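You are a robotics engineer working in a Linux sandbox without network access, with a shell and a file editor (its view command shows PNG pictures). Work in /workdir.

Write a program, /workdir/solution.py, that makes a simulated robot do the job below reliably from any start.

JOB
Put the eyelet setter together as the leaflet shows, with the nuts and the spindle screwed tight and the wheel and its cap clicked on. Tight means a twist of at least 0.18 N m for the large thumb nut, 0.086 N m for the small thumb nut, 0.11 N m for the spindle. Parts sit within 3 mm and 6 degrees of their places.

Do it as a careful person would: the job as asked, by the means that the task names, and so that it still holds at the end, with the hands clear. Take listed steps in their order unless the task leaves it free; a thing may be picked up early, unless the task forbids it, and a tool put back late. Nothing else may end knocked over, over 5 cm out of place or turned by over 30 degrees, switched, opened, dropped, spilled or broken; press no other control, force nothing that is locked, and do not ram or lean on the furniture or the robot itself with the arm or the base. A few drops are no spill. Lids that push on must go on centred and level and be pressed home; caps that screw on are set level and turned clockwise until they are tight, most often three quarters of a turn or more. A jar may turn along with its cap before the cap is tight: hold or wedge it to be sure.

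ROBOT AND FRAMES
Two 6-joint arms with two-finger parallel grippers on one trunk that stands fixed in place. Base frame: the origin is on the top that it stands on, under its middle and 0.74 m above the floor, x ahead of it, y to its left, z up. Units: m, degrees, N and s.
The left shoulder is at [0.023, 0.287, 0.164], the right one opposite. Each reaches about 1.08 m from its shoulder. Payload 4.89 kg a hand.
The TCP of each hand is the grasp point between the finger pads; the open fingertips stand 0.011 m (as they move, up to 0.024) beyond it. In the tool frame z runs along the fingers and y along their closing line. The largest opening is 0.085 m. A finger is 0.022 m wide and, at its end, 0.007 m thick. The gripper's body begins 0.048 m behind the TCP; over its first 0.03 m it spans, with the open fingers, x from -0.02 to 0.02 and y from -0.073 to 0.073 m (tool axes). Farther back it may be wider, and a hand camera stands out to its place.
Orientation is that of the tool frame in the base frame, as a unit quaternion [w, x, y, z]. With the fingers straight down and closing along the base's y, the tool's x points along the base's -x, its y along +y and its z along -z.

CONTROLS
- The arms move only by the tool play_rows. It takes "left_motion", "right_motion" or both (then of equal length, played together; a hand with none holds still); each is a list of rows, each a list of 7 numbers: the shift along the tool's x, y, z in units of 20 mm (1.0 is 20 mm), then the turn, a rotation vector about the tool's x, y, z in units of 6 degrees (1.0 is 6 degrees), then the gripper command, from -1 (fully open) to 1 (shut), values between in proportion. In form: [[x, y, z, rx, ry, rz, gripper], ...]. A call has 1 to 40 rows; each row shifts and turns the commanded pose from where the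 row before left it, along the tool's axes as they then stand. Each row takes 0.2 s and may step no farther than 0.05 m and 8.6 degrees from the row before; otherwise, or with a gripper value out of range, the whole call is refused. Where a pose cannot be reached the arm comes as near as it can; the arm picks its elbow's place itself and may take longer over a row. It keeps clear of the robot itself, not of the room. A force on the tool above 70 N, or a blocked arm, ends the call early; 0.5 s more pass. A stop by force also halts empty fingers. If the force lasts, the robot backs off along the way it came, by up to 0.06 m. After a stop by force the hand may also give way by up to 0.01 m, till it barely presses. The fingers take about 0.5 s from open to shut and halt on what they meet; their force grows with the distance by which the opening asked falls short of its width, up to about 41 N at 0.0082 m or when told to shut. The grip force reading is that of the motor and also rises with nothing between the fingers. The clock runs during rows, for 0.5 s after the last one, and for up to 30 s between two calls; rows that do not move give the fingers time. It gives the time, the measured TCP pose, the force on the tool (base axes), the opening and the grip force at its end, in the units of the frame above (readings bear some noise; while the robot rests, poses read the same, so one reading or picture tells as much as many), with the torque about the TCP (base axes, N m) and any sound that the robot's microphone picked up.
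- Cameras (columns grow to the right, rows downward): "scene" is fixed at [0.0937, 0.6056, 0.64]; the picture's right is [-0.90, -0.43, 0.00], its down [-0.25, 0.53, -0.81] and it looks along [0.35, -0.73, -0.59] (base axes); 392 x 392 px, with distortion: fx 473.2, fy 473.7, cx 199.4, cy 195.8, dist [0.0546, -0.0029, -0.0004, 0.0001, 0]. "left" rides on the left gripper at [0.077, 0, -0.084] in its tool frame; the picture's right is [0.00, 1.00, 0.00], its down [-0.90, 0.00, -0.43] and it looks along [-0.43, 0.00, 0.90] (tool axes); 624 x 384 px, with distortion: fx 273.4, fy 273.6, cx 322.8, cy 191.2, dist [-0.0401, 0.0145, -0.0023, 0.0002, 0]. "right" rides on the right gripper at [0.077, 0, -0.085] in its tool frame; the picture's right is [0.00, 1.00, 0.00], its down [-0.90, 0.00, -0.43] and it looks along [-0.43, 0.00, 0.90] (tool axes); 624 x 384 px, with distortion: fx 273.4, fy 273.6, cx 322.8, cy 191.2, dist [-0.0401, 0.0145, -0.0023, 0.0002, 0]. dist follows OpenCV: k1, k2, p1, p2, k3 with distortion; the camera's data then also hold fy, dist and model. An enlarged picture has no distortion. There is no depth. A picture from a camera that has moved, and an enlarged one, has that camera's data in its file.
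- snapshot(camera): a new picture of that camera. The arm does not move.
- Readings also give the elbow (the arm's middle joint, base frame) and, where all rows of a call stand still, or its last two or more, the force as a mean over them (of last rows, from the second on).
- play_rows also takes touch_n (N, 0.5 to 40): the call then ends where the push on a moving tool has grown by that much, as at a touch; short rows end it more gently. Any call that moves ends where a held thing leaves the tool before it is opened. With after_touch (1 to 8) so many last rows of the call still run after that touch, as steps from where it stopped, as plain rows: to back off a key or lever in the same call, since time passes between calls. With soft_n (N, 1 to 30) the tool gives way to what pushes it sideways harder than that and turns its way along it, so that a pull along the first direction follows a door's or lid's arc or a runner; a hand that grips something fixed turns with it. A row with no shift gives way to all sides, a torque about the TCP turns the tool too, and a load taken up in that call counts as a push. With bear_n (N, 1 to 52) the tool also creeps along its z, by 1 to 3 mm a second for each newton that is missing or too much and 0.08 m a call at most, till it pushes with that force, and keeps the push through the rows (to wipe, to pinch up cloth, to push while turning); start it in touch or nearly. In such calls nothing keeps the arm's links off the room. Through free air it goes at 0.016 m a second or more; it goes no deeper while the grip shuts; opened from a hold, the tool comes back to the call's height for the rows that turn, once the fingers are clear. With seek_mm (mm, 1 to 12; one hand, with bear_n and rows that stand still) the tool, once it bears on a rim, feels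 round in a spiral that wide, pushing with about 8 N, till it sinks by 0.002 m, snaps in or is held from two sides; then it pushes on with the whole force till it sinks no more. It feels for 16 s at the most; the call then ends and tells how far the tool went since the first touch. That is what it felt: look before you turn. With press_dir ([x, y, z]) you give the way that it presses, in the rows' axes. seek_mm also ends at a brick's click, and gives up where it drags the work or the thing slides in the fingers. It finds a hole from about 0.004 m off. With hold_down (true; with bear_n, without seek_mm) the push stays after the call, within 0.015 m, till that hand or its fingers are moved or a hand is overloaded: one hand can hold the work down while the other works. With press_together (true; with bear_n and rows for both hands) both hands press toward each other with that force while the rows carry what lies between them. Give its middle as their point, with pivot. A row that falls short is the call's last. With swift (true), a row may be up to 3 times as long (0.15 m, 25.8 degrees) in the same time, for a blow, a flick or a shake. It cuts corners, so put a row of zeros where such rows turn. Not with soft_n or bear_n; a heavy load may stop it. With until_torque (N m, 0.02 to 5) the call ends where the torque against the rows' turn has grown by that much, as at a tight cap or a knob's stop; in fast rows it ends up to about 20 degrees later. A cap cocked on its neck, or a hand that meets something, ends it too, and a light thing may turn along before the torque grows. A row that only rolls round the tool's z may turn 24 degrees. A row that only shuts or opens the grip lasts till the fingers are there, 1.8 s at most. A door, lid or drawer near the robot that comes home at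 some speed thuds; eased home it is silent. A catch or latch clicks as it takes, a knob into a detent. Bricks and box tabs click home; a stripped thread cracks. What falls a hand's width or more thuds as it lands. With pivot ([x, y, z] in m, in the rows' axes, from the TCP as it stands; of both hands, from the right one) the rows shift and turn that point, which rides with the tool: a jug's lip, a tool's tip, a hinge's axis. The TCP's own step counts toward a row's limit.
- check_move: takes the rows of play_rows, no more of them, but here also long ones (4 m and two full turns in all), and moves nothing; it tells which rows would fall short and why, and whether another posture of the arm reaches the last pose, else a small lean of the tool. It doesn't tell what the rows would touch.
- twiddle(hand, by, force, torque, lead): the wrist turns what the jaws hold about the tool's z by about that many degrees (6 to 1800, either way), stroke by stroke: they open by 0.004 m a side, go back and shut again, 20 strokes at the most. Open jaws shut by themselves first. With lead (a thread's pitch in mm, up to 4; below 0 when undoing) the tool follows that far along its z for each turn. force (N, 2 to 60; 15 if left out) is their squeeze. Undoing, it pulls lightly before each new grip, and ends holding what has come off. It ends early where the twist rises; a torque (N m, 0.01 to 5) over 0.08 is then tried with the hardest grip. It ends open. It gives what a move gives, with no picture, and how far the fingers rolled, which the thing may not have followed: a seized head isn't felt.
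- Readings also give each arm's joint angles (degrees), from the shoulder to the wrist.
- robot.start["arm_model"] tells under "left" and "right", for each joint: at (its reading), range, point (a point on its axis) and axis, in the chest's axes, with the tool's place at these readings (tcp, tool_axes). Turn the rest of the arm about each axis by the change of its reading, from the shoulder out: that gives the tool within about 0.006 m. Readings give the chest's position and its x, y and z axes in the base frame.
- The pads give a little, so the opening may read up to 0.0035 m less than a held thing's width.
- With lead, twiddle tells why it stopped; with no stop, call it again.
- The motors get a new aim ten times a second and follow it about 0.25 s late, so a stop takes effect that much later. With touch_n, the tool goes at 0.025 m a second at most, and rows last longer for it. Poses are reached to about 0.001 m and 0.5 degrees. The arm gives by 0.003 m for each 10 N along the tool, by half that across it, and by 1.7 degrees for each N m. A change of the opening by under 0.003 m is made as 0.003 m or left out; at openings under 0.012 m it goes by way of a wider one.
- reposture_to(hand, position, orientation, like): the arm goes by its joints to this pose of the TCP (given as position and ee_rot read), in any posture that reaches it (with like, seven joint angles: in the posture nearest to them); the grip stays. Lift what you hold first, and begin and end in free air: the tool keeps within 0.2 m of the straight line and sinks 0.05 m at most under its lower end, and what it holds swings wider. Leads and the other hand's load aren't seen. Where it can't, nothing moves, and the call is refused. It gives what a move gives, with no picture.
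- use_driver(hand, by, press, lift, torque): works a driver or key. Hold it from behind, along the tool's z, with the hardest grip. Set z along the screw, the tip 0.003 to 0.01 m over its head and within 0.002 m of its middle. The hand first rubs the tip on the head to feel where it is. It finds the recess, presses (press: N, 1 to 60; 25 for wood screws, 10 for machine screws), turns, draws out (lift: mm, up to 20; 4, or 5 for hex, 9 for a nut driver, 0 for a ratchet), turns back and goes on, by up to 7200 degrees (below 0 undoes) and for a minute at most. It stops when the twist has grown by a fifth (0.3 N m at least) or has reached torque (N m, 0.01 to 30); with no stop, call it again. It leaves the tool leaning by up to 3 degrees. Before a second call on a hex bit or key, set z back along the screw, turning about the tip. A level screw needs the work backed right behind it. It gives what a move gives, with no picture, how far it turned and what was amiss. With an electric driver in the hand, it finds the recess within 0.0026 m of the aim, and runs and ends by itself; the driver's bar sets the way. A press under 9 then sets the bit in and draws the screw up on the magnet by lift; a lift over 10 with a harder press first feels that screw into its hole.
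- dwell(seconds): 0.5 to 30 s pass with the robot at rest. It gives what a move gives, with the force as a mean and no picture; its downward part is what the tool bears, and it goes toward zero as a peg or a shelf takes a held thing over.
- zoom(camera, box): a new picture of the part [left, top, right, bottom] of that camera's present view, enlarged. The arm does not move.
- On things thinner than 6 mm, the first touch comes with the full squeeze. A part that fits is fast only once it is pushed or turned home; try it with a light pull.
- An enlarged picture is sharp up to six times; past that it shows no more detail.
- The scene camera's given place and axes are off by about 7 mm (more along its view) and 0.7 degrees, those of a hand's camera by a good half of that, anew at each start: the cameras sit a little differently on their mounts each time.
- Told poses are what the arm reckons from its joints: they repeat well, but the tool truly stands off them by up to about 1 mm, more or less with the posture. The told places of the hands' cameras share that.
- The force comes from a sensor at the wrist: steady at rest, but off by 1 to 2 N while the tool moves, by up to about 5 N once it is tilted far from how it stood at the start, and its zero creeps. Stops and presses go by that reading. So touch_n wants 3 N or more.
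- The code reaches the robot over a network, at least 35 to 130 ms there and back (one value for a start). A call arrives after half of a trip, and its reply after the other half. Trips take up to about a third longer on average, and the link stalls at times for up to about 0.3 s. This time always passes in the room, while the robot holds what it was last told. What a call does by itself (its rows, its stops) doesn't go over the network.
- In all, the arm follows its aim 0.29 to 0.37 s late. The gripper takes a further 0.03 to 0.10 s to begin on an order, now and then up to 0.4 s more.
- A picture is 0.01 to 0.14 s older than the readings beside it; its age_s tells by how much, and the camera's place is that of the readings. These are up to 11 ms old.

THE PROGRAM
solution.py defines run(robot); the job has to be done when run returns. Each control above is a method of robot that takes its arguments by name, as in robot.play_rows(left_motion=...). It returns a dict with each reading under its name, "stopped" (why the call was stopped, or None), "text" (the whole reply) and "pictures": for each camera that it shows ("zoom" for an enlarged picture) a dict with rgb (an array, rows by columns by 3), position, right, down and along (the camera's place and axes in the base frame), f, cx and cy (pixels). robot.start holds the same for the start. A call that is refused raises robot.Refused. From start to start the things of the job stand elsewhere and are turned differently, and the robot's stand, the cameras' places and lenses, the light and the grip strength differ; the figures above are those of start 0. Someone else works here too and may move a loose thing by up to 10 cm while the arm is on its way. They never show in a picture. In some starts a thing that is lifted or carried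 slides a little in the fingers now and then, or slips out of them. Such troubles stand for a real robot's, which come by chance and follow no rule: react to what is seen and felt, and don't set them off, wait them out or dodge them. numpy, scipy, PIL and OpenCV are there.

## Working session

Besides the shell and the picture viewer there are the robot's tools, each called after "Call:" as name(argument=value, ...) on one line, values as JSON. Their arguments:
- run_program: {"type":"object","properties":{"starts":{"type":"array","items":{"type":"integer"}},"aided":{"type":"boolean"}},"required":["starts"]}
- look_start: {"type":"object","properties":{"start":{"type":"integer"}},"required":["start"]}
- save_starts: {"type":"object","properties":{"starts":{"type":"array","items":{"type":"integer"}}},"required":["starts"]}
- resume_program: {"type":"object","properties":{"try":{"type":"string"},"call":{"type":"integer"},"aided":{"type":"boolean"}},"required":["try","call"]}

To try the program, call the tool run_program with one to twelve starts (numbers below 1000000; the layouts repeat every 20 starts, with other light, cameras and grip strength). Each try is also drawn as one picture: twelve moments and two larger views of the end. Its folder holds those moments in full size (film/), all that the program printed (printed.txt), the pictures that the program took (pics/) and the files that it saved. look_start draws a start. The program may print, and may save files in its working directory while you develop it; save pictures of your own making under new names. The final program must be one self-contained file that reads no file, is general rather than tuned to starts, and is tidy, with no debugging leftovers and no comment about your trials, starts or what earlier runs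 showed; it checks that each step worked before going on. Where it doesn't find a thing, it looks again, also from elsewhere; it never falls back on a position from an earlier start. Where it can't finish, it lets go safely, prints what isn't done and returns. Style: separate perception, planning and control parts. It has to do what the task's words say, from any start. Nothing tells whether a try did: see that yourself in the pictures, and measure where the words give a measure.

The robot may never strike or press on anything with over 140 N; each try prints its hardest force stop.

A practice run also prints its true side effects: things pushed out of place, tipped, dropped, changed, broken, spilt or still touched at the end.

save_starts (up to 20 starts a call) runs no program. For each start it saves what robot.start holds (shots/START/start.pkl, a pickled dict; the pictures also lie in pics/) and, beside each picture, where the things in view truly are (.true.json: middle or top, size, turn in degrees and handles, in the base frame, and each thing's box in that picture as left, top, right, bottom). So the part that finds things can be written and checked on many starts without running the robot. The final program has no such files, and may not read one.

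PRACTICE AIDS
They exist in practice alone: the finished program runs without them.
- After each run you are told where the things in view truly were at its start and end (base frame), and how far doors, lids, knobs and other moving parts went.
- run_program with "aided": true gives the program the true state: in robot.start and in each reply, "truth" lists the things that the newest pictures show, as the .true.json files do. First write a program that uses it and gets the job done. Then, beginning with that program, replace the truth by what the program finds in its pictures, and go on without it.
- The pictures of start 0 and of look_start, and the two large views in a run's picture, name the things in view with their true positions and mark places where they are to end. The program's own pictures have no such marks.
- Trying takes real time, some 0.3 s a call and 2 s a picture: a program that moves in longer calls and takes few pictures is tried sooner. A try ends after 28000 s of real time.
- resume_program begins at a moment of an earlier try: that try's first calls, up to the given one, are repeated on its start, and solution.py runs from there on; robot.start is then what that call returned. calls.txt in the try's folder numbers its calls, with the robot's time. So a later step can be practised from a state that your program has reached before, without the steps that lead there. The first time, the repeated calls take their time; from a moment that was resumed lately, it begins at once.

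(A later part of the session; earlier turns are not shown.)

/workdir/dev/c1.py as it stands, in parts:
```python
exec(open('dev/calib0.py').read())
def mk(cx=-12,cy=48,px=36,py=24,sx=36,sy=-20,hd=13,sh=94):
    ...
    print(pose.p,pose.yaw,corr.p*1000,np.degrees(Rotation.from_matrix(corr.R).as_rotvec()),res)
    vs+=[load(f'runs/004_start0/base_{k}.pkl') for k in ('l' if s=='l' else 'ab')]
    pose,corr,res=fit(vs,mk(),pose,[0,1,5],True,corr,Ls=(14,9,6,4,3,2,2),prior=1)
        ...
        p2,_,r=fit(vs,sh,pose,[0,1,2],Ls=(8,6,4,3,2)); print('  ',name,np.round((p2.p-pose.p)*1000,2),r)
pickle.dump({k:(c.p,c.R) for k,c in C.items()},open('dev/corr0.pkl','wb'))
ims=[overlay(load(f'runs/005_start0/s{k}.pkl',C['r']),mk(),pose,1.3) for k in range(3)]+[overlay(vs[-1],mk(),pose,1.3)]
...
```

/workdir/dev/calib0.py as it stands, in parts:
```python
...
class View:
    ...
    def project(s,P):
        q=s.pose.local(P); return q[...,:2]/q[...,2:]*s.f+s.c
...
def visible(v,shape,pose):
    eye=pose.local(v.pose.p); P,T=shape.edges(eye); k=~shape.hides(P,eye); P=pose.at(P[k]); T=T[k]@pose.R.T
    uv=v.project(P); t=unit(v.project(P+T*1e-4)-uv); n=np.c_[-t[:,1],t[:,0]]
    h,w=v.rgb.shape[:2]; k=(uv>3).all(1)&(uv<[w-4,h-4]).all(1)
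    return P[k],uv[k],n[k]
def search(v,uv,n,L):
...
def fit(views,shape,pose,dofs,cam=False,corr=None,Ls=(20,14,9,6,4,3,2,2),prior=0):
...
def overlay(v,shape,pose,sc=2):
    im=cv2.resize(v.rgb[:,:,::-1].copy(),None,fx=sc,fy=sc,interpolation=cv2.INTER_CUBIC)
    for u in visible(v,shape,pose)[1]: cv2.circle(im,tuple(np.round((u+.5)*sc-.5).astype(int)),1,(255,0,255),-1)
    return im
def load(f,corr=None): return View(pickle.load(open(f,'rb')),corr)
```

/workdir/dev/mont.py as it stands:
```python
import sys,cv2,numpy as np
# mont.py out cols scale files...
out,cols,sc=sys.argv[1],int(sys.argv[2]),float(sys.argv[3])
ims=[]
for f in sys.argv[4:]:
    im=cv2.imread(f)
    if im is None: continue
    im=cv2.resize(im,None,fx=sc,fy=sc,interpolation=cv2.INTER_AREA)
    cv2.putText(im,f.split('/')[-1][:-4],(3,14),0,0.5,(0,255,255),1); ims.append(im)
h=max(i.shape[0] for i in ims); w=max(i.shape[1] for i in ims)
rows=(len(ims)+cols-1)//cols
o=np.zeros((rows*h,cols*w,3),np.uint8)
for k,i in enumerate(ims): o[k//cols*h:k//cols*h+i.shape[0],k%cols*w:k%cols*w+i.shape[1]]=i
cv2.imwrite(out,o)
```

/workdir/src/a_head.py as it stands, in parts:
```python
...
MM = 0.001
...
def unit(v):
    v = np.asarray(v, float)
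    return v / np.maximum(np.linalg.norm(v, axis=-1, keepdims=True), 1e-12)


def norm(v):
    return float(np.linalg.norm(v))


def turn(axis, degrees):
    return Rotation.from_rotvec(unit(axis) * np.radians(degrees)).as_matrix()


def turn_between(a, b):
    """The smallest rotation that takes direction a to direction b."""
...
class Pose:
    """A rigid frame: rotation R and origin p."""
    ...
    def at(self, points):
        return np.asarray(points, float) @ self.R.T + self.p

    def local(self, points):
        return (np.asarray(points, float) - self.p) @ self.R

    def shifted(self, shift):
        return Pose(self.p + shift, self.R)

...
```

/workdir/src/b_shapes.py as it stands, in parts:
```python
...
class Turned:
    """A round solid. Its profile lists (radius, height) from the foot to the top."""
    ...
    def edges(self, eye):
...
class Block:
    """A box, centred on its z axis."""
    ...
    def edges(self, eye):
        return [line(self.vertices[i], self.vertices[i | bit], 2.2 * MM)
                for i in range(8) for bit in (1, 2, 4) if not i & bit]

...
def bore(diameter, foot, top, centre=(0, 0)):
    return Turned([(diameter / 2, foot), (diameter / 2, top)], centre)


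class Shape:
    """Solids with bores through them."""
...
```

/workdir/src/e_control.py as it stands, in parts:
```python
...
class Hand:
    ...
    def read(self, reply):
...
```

View /workdir/pics/m1.png

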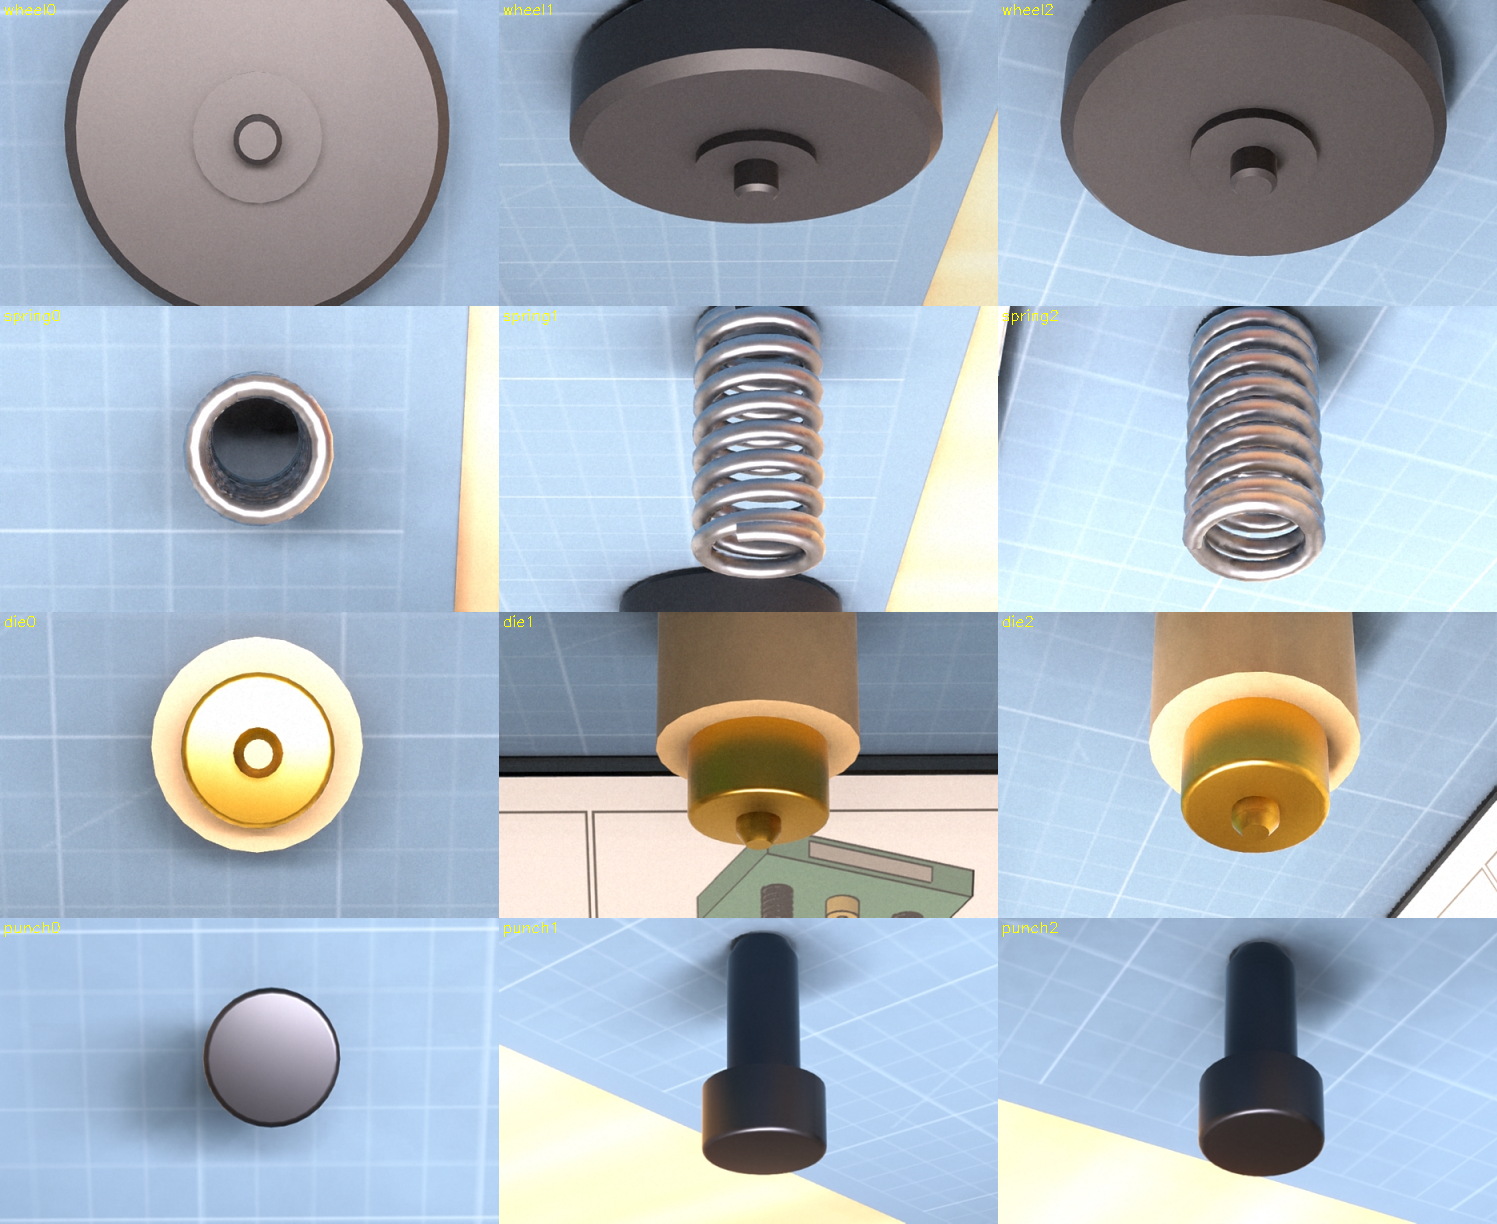

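View /workdir/pics/m2.png

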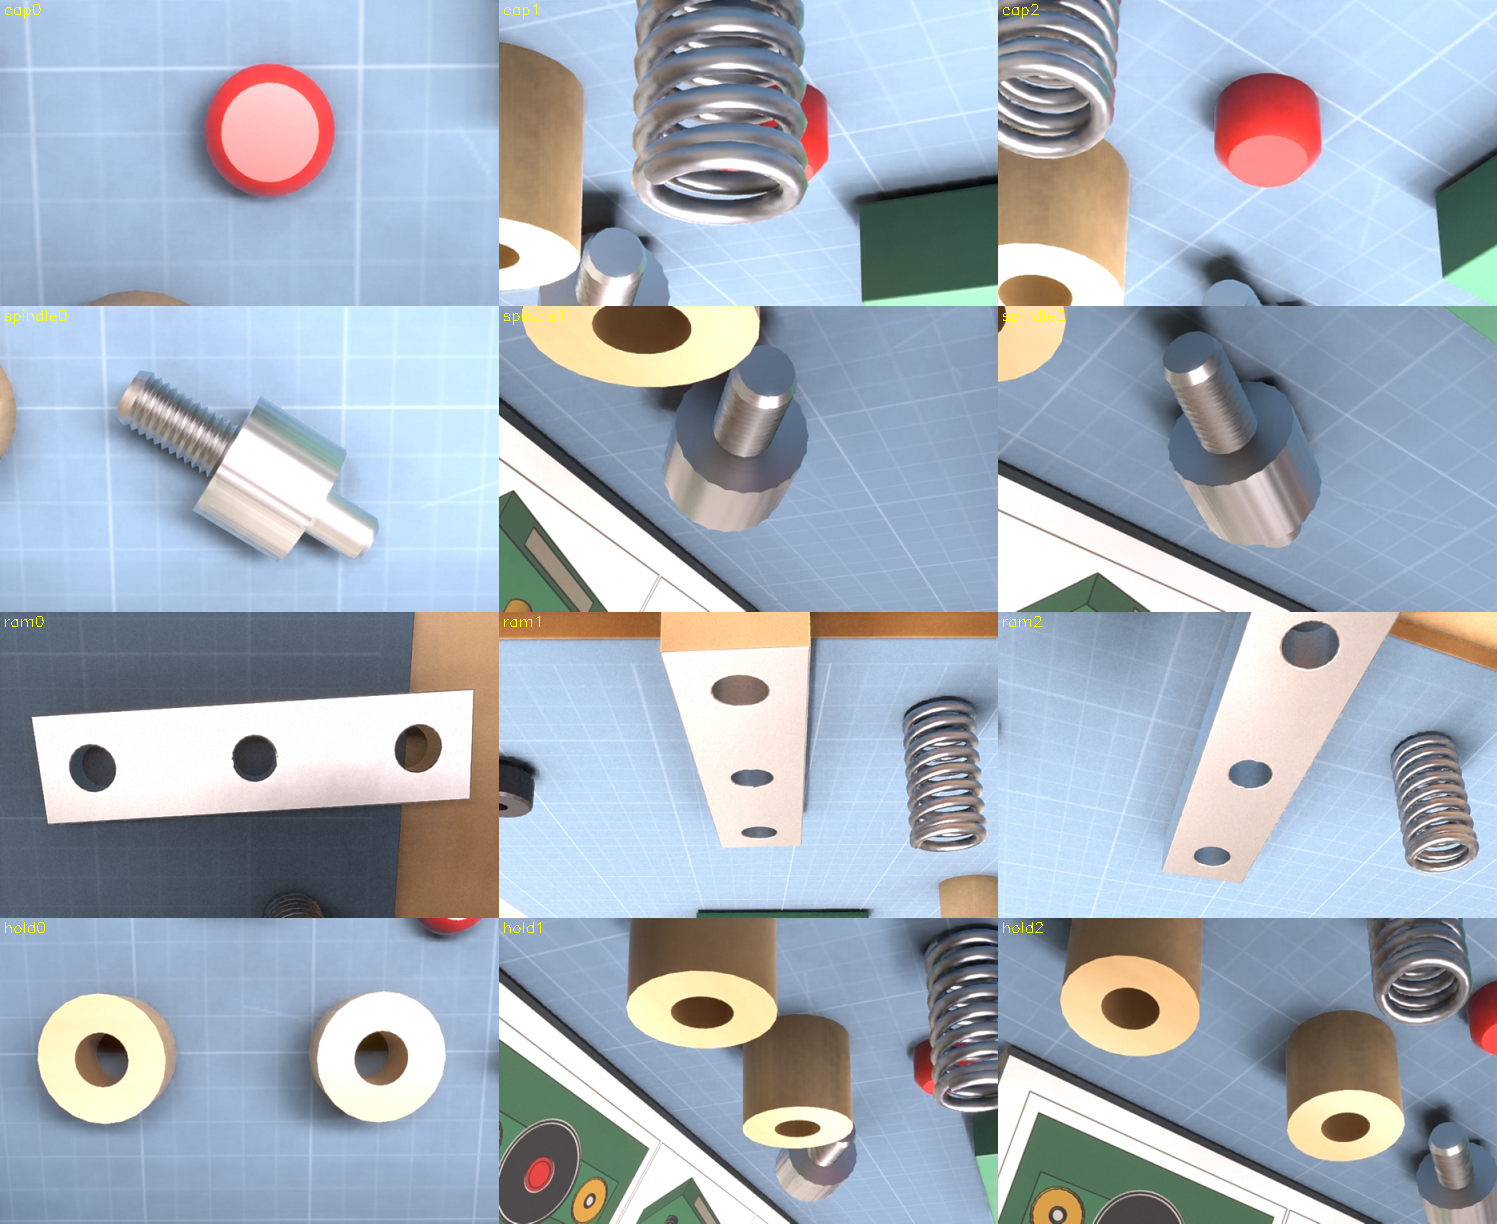

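View /workdir/pics/m3.png

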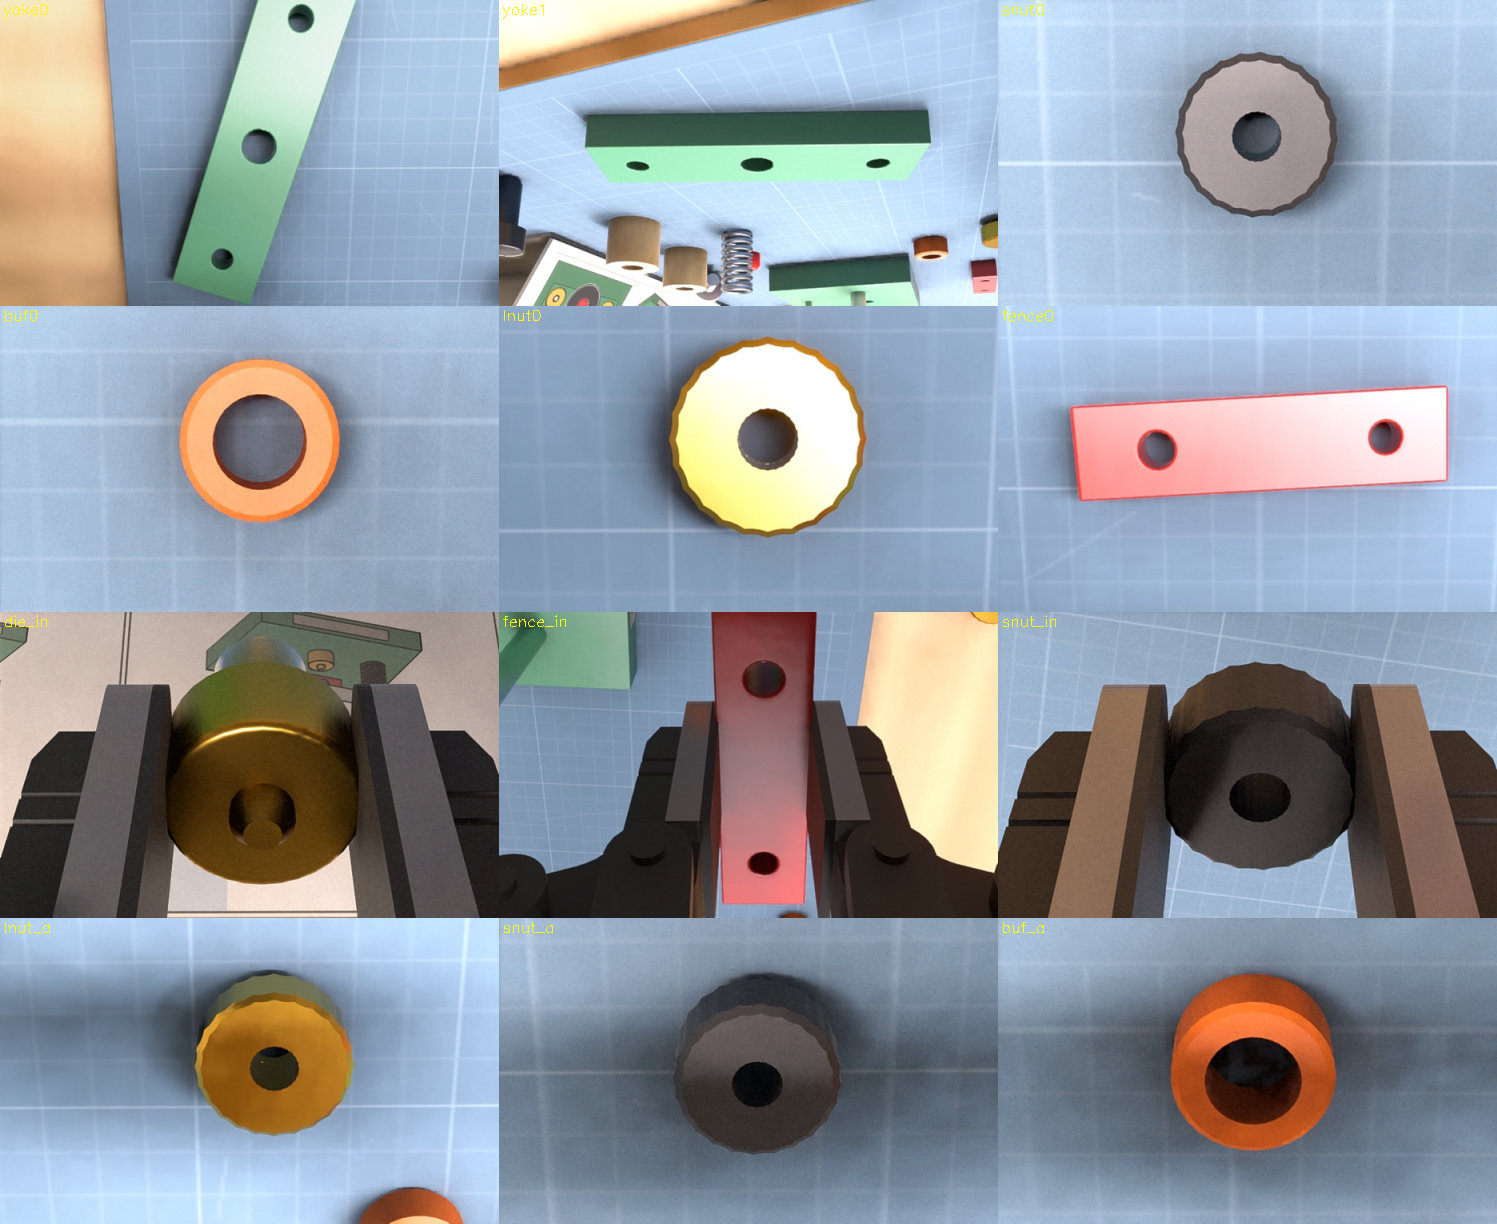

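```bash
cd /workdir && cat > dev/prof.py <<'EOF'
exec(open('dev/calib0.py').read())
from scipy.optimize import least_squares
C={k:Pose(*v) for k,v in pickle.load(open('dev/corr0.pkl','rb')).items()}
def pfit(name,files,side,mk,par,pose,dofs):
    vs=[load(f,C[side]) for f in files]
    keys=list(par); x=np.array([par[k] for k in keys],float); x0=x.copy()
    S=lambda x: mk(**dict(zip(keys,x)))
    pose,_,r=fit(vs,S(x),pose,dofs,Ls=(40,30,20,14,9,6))
    # per-view small image shifts absorb arm error
    for L in (9,6,5,4,3,3):
        meas=[]
        for v in vs:
            p2,_,_=fit([v],S(x),pose,[0,1],Ls=(6,4,3))
            P,uv,n=visible(v,S(x),p2); off,w=search(v,uv,n,L); meas.append((p2,uv+n*off[:,None],n,w))
        def res(y):
            sh=S(y[:len(x)]); out=[]
            for k,(v,(p2,m,n,w)) in enumerate(zip(vs,meas)):
                p3=p2.shifted([*(y[len(x)+2*k:][:2]*MM),0])
                eye=p3.local(v.pose.p); P,T=sh.edges(eye); P=p3.at(P); T=T@p3.R.T
                u=v.project(P); t=unit(v.project(P+T*1e-4)-u); nn=np.c_[-t[:,1],t[:,0]]
                i=idx[k] if len(idx)>k and cnt[k]==len(u) else cKDTree(u).query(base_uv[k])[1]
                if len(idx)<=k: idx.append(i); cnt.append(len(u))
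                out.append(np.sqrt(w)*((m-u[i])*nn[i]).sum(1))
            return np.r_[np.concatenate(out),(y[:len(x)]-x0)*0.5,y[len(x):]*2]
        idx=[];cnt=[]; base_uv=[visible(v,S(x),m[0])[1] for v,m in zip(vs,meas)]
        s=least_squares(res,np.r_[x,np.zeros(2*len(vs))],loss='cauchy',f_scale=max(.7,L/4),diff_step=None,max_nfev=8); x=s.x[:len(x)]
    print(name,{k:round(float(a),2) for k,a in zip(keys,x)},np.round(pose.p,4),'res',np.median(np.abs(s.fun)).round(2))
    ims=[overlay(v,S(x),fit([v],S(x),pose,[0,1],Ls=(6,4,3))[0],1) for v in vs]
    for k,i in enumerate(ims): cv2.imwrite(f'pics/f_{name}{k}.png',i)
R='runs/011_start0/'; A='runs/004_start0/'
F=lambda n,k:[R+f'{n}{i}.pkl' for i in range(k)]
T=lambda *p,**k:Turned(list(p),**k)
which=sys.argv[1:]
def go(name,*a):
    if not which or name in which: pfit(name,*a)
go('wheel',F('wheel',3),'l',lambda r,h,c,c2,hr,hh,sr,sc,top:Shape([T((r,0),(r,h-c),(r-c2,h),(hr,h),(hr,hh),(sr,hh),(sr,top-sc),(sr-sc,top))]),dict(r=29,h=14,c=2,c2=2,hr=9.5,hh=16,sr=3.5,sc=.8,top=21),Pose([.548,.169,.009]),[0,1])
go('punch',F('punch',3),'r',lambda r,h,c,sr,c0,top:Shape([T((sr-c0,0),(sr,c0),(sr,h),(r,h),(r,top-c),(r-c,top))]),dict(r=10,h=26,c=.6,sr=6,c0=1.5,top=37),Pose([.499,-.428,.009]),[0,1])
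go('cap',[R+'cap0.pkl',R+'cap2.pkl',A+'cap_a.pkl'],'r',lambda r,h,tr,top:Shape([T((r,0),(r,h),(tr,top))]),dict(r=9.5,h=9,tr=7,top=12),Pose([.439,-.254,.009]),[0,1])
go('die',F('die',3),'l',lambda R_,H,r,h,c,nr,nh,tr,top:Shape([T((R_,0),(R_,H),(r,H),(r,h-c),(r-c,h),(nr,h),(nr,nh),(tr,top))]),dict(R_=16,H=28,r=11,h=39,c=.6,nr=3.5,nh=42,tr=2,top=44),Pose([.48,-.005,.009]),[0,1])
go('hold',F('hold',3),'r',lambda r,H,d:Shape([T((r,0),(r,H))],[bore(d,0,H)]),dict(r=16,H=28,d=13),Pose([.48,-.275,.009]),[0,1])
go('buf',[R+'buf0.pkl',A+'buf_a.pkl'],'l',lambda r,c,d,H:Shape([T((r,0),(r,H-c),(r-c,H))],[bore(d,0,H)]),dict(r=11,c=1,d=13,H=12),Pose([.232,.113,.009]),[0,1])
go('snut',[R+'snut0.pkl',A+'snut_a.pkl'],'l',lambda r,c,d,H,h:Shape([T((6,0),(6,h),(r,h),(r,H-c),(r-c,H))],[bore(d,0,H)]),dict(r=11,c=1,d=6.6,H=14,h=4),Pose([.275,.141,.009]),[0,1])
go('lnut',[R+'lnut0.pkl',A+'lnut_a.pkl'],'r',lambda r,c,d,H,h:Shape([T((8,0),(8,h),(r,h),(r,H-c),(r-c,H))],[bore(d,0,H)]),dict(r=14,c=1,d=8.6,H=14,h=4),Pose([.265,-.275,.009]),[0,1])
go('spring',F('spring',3),'l',lambda r,d,H:Shape([T((r,0),(r,H))],[bore(d,0,H)]),dict(r=10.5,d=14,H=39),Pose([.414,.175,.009]),[0,1])
go('ram',F('ram',3),'l',lambda l,w,H,d,dm,s:Shape([Block(l,w,0,H)],[bore(d,0,H,(s,0)),bore(d,0,H,(-s,0)),bore(dm,0,H)]),dict(l=128,w=32,H=14,d=13,dm=13,s=48),Pose([.36,.162,.009],turn(Z,-87)),[0,1,5])
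go('yoke',F('yoke',2)+[A+'yoke_a.pkl'],'r',lambda l,w,H,d,dm,s:Shape([Block(l,w,0,H)],[bore(d,0,H,(s,0)),bore(d,0,H,(-s,0)),bore(dm,0,H)]),dict(l=128,w=34,H=14,d=9,dm=12.5,s=48),Pose([.37,-.43,.009],turn(Z,-18)),[0,1,5])
go('fence',F('fence',1)+[A+'fence_a.pkl'],'r',lambda l,w,H,d1,d2,s1,s2:Shape([Block(l,w,0,H)],[bore(d1,0,H,(s1,0)),bore(d2,0,H,(s2,0))]),dict(l=72,w=18,H=14,d1=7,d2=6,s1=20,s2=-24),Pose([.27,-.14,.009],turn(Z,-87)),[0,1,5])
EOF
time python dev/prof.py; grep -i spindle runs/011_start0/*.txt | head; python dev/mont.py pics/m1.png 3 0.8 pics/f_{wheel,punch,die,cap}?.png
```

```text
wheel {'r': 29.19, 'h': 13.64, 'c': 2.06, 'c2': 2.02, 'hr': 9.52, 'hh': 15.62, 'sr': 3.53, 'sc': 0.82, 'top': 20.67} [0.5481 0.1695 0.009 ] res 0.18
punch {'r': 9.96, 'h': 25.54, 'c': 0.66, 'sr': 5.9, 'c0': 0.15, 'top': 36.63} [ 0.4985 -0.4281  0.009 ] res 0.31
cap {'r': 9.55, 'h': 8.49, 'tr': 7.03, 'top': 11.94} [ 0.4387 -0.2541  0.009 ] res 0.18
die {'R_': 16.16, 'H': 25.36, 'r': 11.09, 'h': 38.3, 'c': 0.62, 'nr': 3.54, 'nh': 39.65, 'tr': 2.06, 'top': 41.65} [ 0.4801 -0.0045  0.009 ] res 0.47
hold {'r': 15.98, 'H': 28.05, 'd': 13.34} [ 0.4796 -0.2749  0.009 ] res 0.2
buf {'r': 11.1, 'c': 1.04, 'd': 12.98, 'H': 11.41} [0.2319 0.1135 0.009 ] res 0.15
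snut {'r': 11.06, 'c': 1.02, 'd': 6.69, 'H': 14.14, 'h': 4.12} [0.2751 0.1414 0.009 ] res 0.35
lnut {'r': 14.01, 'c': 0.98, 'd': 8.63, 'H': 14.09, 'h': 3.95} [ 0.2647 -0.275   0.009 ] res 0.41
spring {'r': 10.21, 'd': 14.58, 'H': 38.58} [0.4147 0.175  0.009 ] res 0.72
ram {'l': 127.45, 'w': 31.4, 'H': 14.43, 'd': 13.61, 'dm': 13.08, 's': 48.04} [0.36   0.1625 0.009 ] res 0.27
yoke {'l': 128.14, 'w': 33.71, 'H': 13.75, 'd': 9.15, 'dm': 13.32, 's': 48.08} [ 0.3699 -0.4298  0.009 ] res 0.26
fence {'l': 71.86, 'w': 17.71, 'H': 13.89, 'd1': 7.06, 'd2': 6.3, 's1': 19.93, 's2': -24.16} [ 0.2698 -0.1404  0.009 ] res 0.28
real	0m7.979s
user	0m9.145s
sys	0m0.068s
```

View /workdir/pics/m1.png

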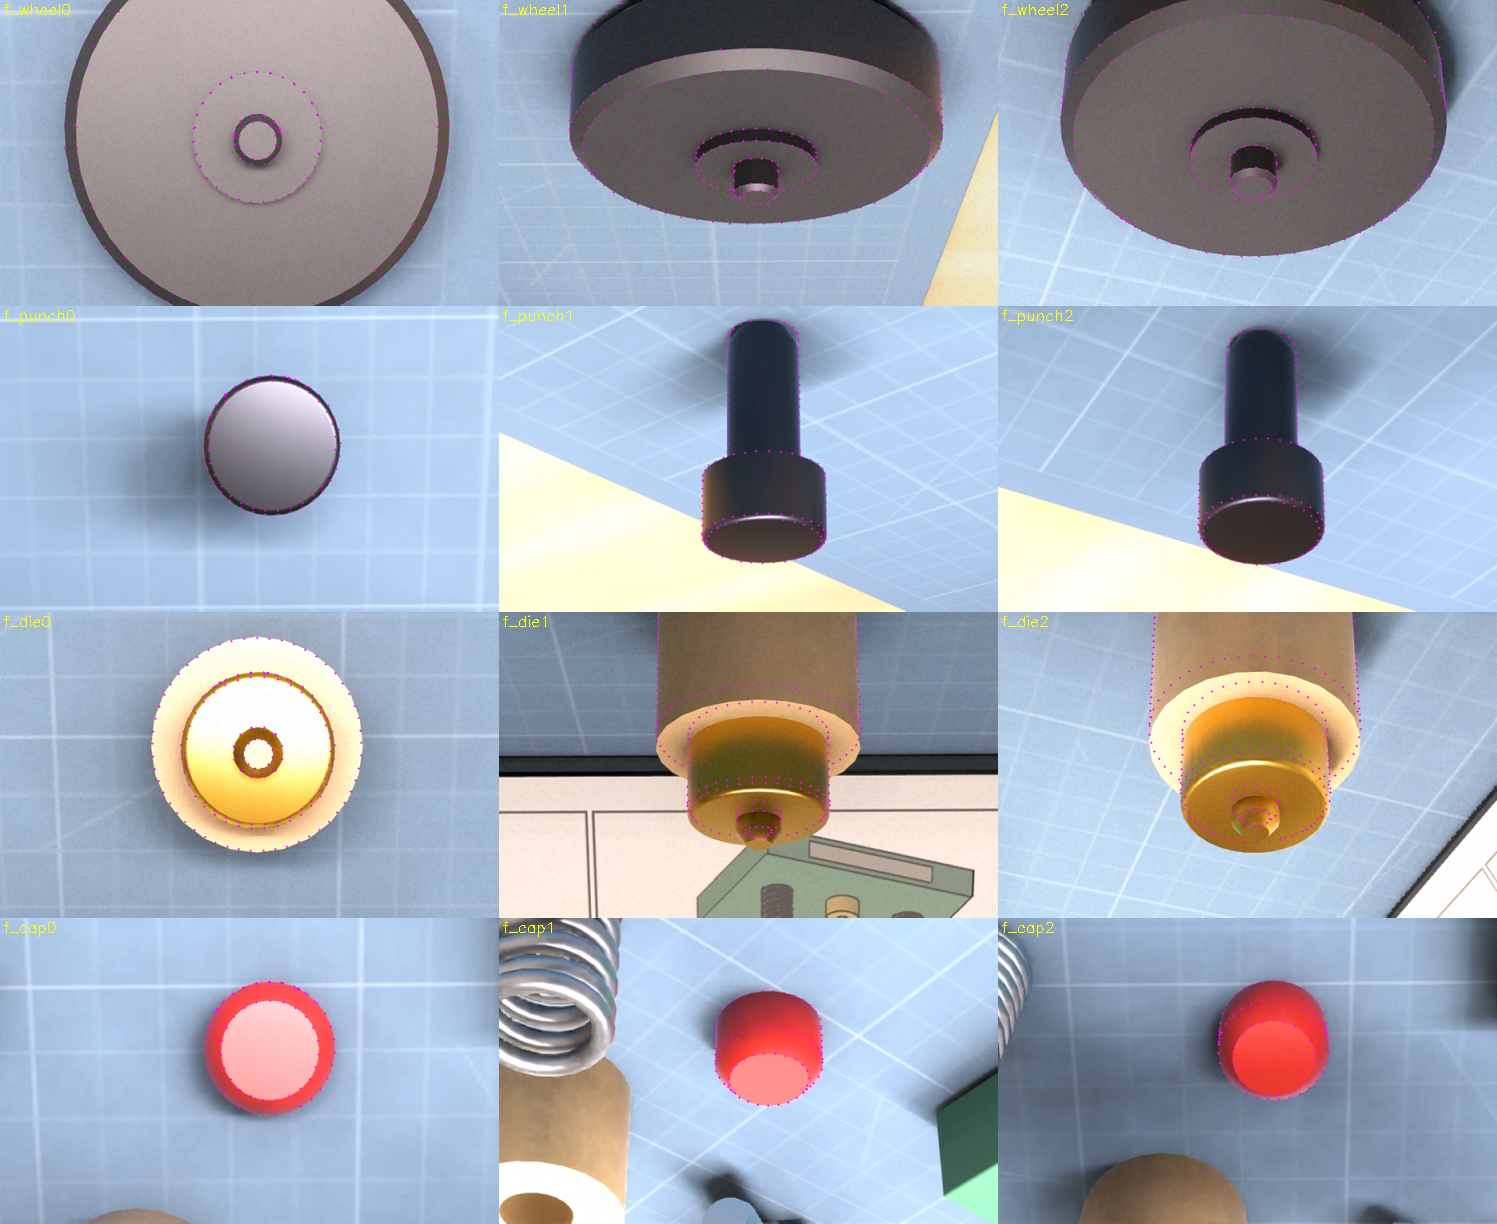

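```bash
cd /workdir && cat >> dev/prof.py <<'EOF'
def spindle(tr,c,l1,r,l2,sr,sc,top): return Shape([T((tr-c,-34),(tr,c-34),(tr,l1-34),(r,l1-34),(r,l2-34),(sr,l2-34),(sr,top-sc-34),(sr-sc,top-34))])
v=load(R+'spindle0.pkl',C['r'])
def hit(uv,z): d=v.ray(uv); return v.pose.p+d*(z-v.pose.p[2])/d[2]
a,b=hit((128/.8,(393-306)/.8),.022),hit((372/.8,(545-306)/.8),.022); ax=unit(b-a); print(a,b,norm(b-a))
go('spindle',F('spindle',3),'r',spindle,dict(tr=5.8,c=1.2,l1=24,r=13,l2=44,sr=5,sc=1,top=56),Pose(a+ax*.034,turn_between(Z,ax)),[0,1,5])
go('die2',F('die',3),'l',lambda h,c,nr,nh,tr,top:Shape([T((16,0),(16,28),(11,28),(11,h-c),(11-c,h),(nr,h),(nr,nh),(tr,top))]),dict(h=40,c=.6,nr=3.5,nh=42,tr=2,top=44),Pose([.48,-.005,.009]),[0,1])
EOF
python dev/prof.py spindle die2; python dev/mont.py pics/m1.png 3 0.8 pics/f_{spindle,die2}?.png; python -c "
import pickle,numpy as np
s=pickle.load(open('shots/0/start.pkl','rb'))
for side in ('left','right'):
  m=s['arm_model'][side]
  for k,v in m.items(): print(k,np.round(np.array(v),4).tolist())
print(s.keys())
"; ls runs/010_start23/pics | head -3; tail -5 runs/008_start0/calls.txt
```

```text
[ 0.47669255 -0.2340588   0.022     ] [ 0.50678803 -0.18496706  0.022     ] 0.05758243416342045
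spindle {'tr': 5.95, 'c': 1.02, 'l1': 22.22, 'r': 13.13, 'l2': 42.45, 'sr': 4.95, 'sc': 6.49, 'top': 58.26} [ 0.4933 -0.2061  0.022 ] res 0.5
die2 {'h': 40.06, 'c': 0.62, 'nr': 3.5, 'nh': 42.32, 'tr': 2.01, 'top': 44.11} [ 0.4801 -0.0045  0.009 ] res 0.29
at [15.76, 6.36, 0.0, 80.66, 87.02, 90.01, 15.74]
range [[-170.0, 170.0], [-95.0, 112.0], [0.0, 0.0], [2.0, 164.0], [-66.0, 273.0], [-170.0, 170.0], [-175.0, 175.0]]
point [[0.06, 0.42, 0.0], [0.0225, 0.2872, 0.0], [0.0225, 0.2872, 0.0], [0.1034, 0.4005, 0.4224], [0.4802, 0.2942, 0.4427], [0.4457, 0.1719, 0.4427], [0.5419, 0.1448, 0.3427]]
axis [[0.0, 0.0, -1.0], [0.2716, 0.9624, 0.0], [0.0, 0.0, 0.0], [0.2716, 0.9624, 0.0], [-0.2716, -0.9624, 0.0], [0.9624, -0.2716, -0.0001], [0.0001, -0.0002, 1.0]]
000_left.json
000_left.png
000_right.json
63 106.3 s play_rows
64 107.6 s play_rows
65 107.7 s zoom
66 108.7 s play_rows
67 109.9 s play_rowsTraceback (most recent call last):
    return bound(*args, **kwds)
numpy._core._exceptions._UFuncOutputCastingError: Cannot cast ufunc 'multiply' output from dtype('float64') to dtype('bool') with casting rule 'same_kind'

During handling of the above exception, another exception occurred:

Traceback (most recent call last):
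  File "<string>", line 6, in <module>
    for k,v in m.items(): print(k,np.round(np.array(v),4).tolist())
                                  ~~~~~~~~^^^^^^^^^^^^^^^
numpy._core._exceptions._UFuncOutputCastingError: Cannot cast ufunc 'multiply' output from dtype('float64') to dtype('bool') with casting rule 'same_kind'
```

View /workdir/pics/m1.png

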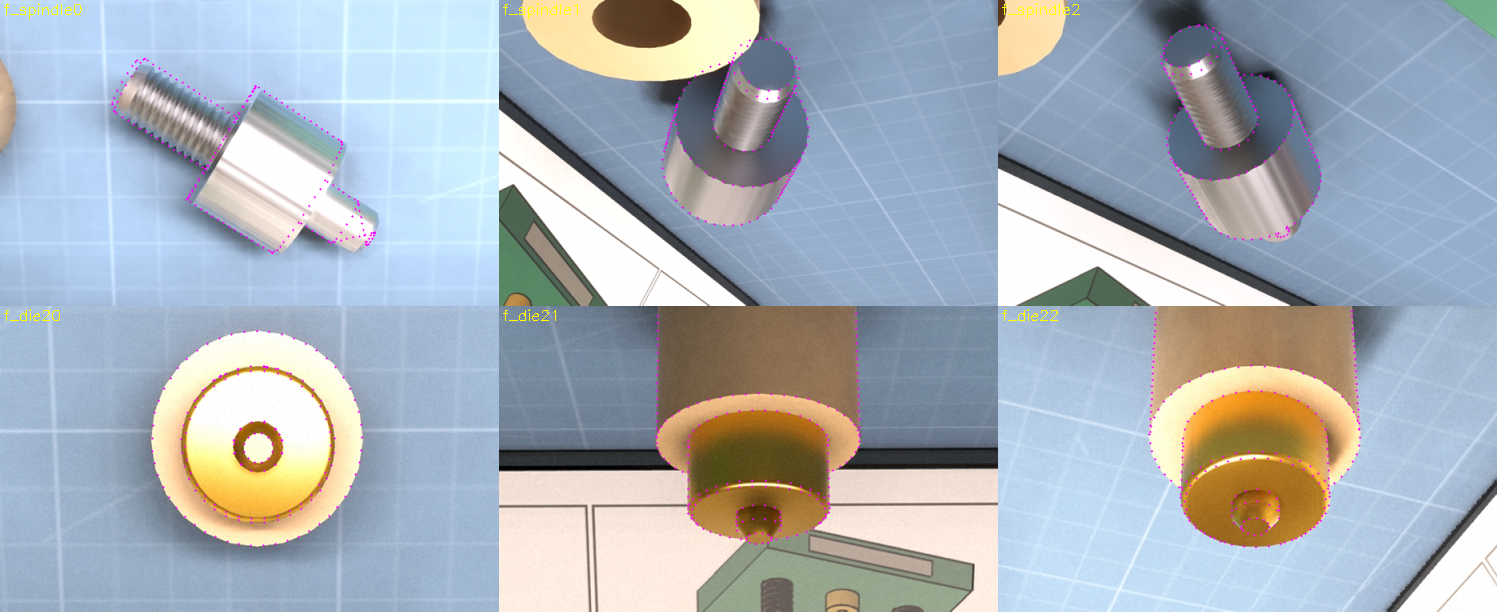

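```bash
cd /workdir && cat >> dev/prof.py <<'EOF'
a,b=hit((228/.8,148/.8),.022),hit((313/.8,201/.8),.022); ax=unit(b-a)
def spindle2(tr,c,l1,r,l2,sr,sc,top): return Shape([T((tr-c,-l1-l2),(tr,c-l1-l2),(tr,-l2),(r,-l2),(r,l2),(sr,l2),(sr,top+l2-sc),(sr-sc,top+l2))])
import functools
_f=fit
fit=lambda *a,**k:_f(*a,**{**k,'Ls':tuple(l for l in k['Ls'] if l<10)})
go('spindleb',F('spindle',1),'r',spindle2,dict(tr=5.8,c=1.2,l1=23,r=13,l2=10,sr=5,sc=1,top=13),Pose((a+b)/2,turn_between(Z,ax)),[0,1,5])
EOF
python dev/prof.py spindleb; python dev/mont.py pics/m1.png 1 1.6 pics/f_spindleb0.png; python -c "
import pickle,numpy as np
s=pickle.load(open('shots/0/start.pkl','rb'))
for side in ('left','right'):
  m=s['arm_model'][side]
  for k,v in m.items(): print(k,v)
"
```

```text
[ 0.47669255 -0.2340588   0.022     ] [ 0.50678803 -0.18496706  0.022     ] 0.05758243416342045
spindleb {'tr': 5.17, 'c': -0.74, 'l1': 21.79, 'r': 13.11, 'l2': 10.05, 'sr': 4.97, 'sc': -3.57, 'top': 12.02} [ 0.4936 -0.2062  0.022 ] res 0.35
at [15.76, 6.36, 0.0, 80.66, 87.02, 90.01, 15.74]
range [[-170.0, 170.0], [-95.0, 112.0], [0.0, 0.0], [2.0, 164.0], [-66.0, 273.0], [-170.0, 170.0], [-175.0, 175.0]]
point [[0.06, 0.42, 0.0], [0.0225, 0.2872, 0.0], [0.0225, 0.2872, 0.0], [0.1034, 0.4005, 0.4224], [0.4802, 0.2942, 0.4427], [0.4457, 0.1719, 0.4427], [0.5419, 0.1448, 0.3427]]
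axis [[0.0, 0.0, -1.0], [0.2716, 0.9624, 0.0], [0.0, 0.0, 0.0], [0.2716, 0.9624, 0.0], [-0.2716, -0.9624, 0.0], [0.9624, -0.2716, -0.0001], [0.0001, -0.0002, 1.0]]
slides [False, False, False, False, False, False, False]
tcp [0.5419, 0.1448, 0.2007]
tool_axes [[-1.0, 0.0003, 0.0001], [0.0003, 1.0, 0.0002], [-0.0001, 0.0002, -1.0]]
at [0.61, 14.4, 0.0, 80.32, 94.62, 89.99, 0.66]
range [[-170.0, 170.0], [-95.0, 112.0], [0.0, 0.0], [2.0, 164.0], [-66.0, 273.0], [-170.0, 170.0], [-175.0, 175.0]]
point [[0.06, -0.42, 0.0], [0.0585, -0.282, 0.0], [0.0585, -0.282, 0.0], [0.1656, -0.4119, 0.4117], [0.5563, -0.4077, 0.3794], [0.5549, -0.2807, 0.3794], [0.6547, -0.2796, 0.2792]]
axis [[0.0, 0.0, 1.0], [-0.0107, 0.9999, 0.0], [0.0, 0.0, 0.0], [-0.0107, 0.9999, 0.0], [0.0107, -0.9999, 0.0], [-0.9999, -0.0107, 0.002], [-0.002, 0.0002, -1.0]]
slides [False, False, False, False, False, False, False]
tcp [0.6544, -0.2796, 0.1371]
tool_axes [[-1.0, 0.0007, 0.002], [0.0007, 1.0, 0.0002], [-0.002, 0.0002, -1.0]]
```

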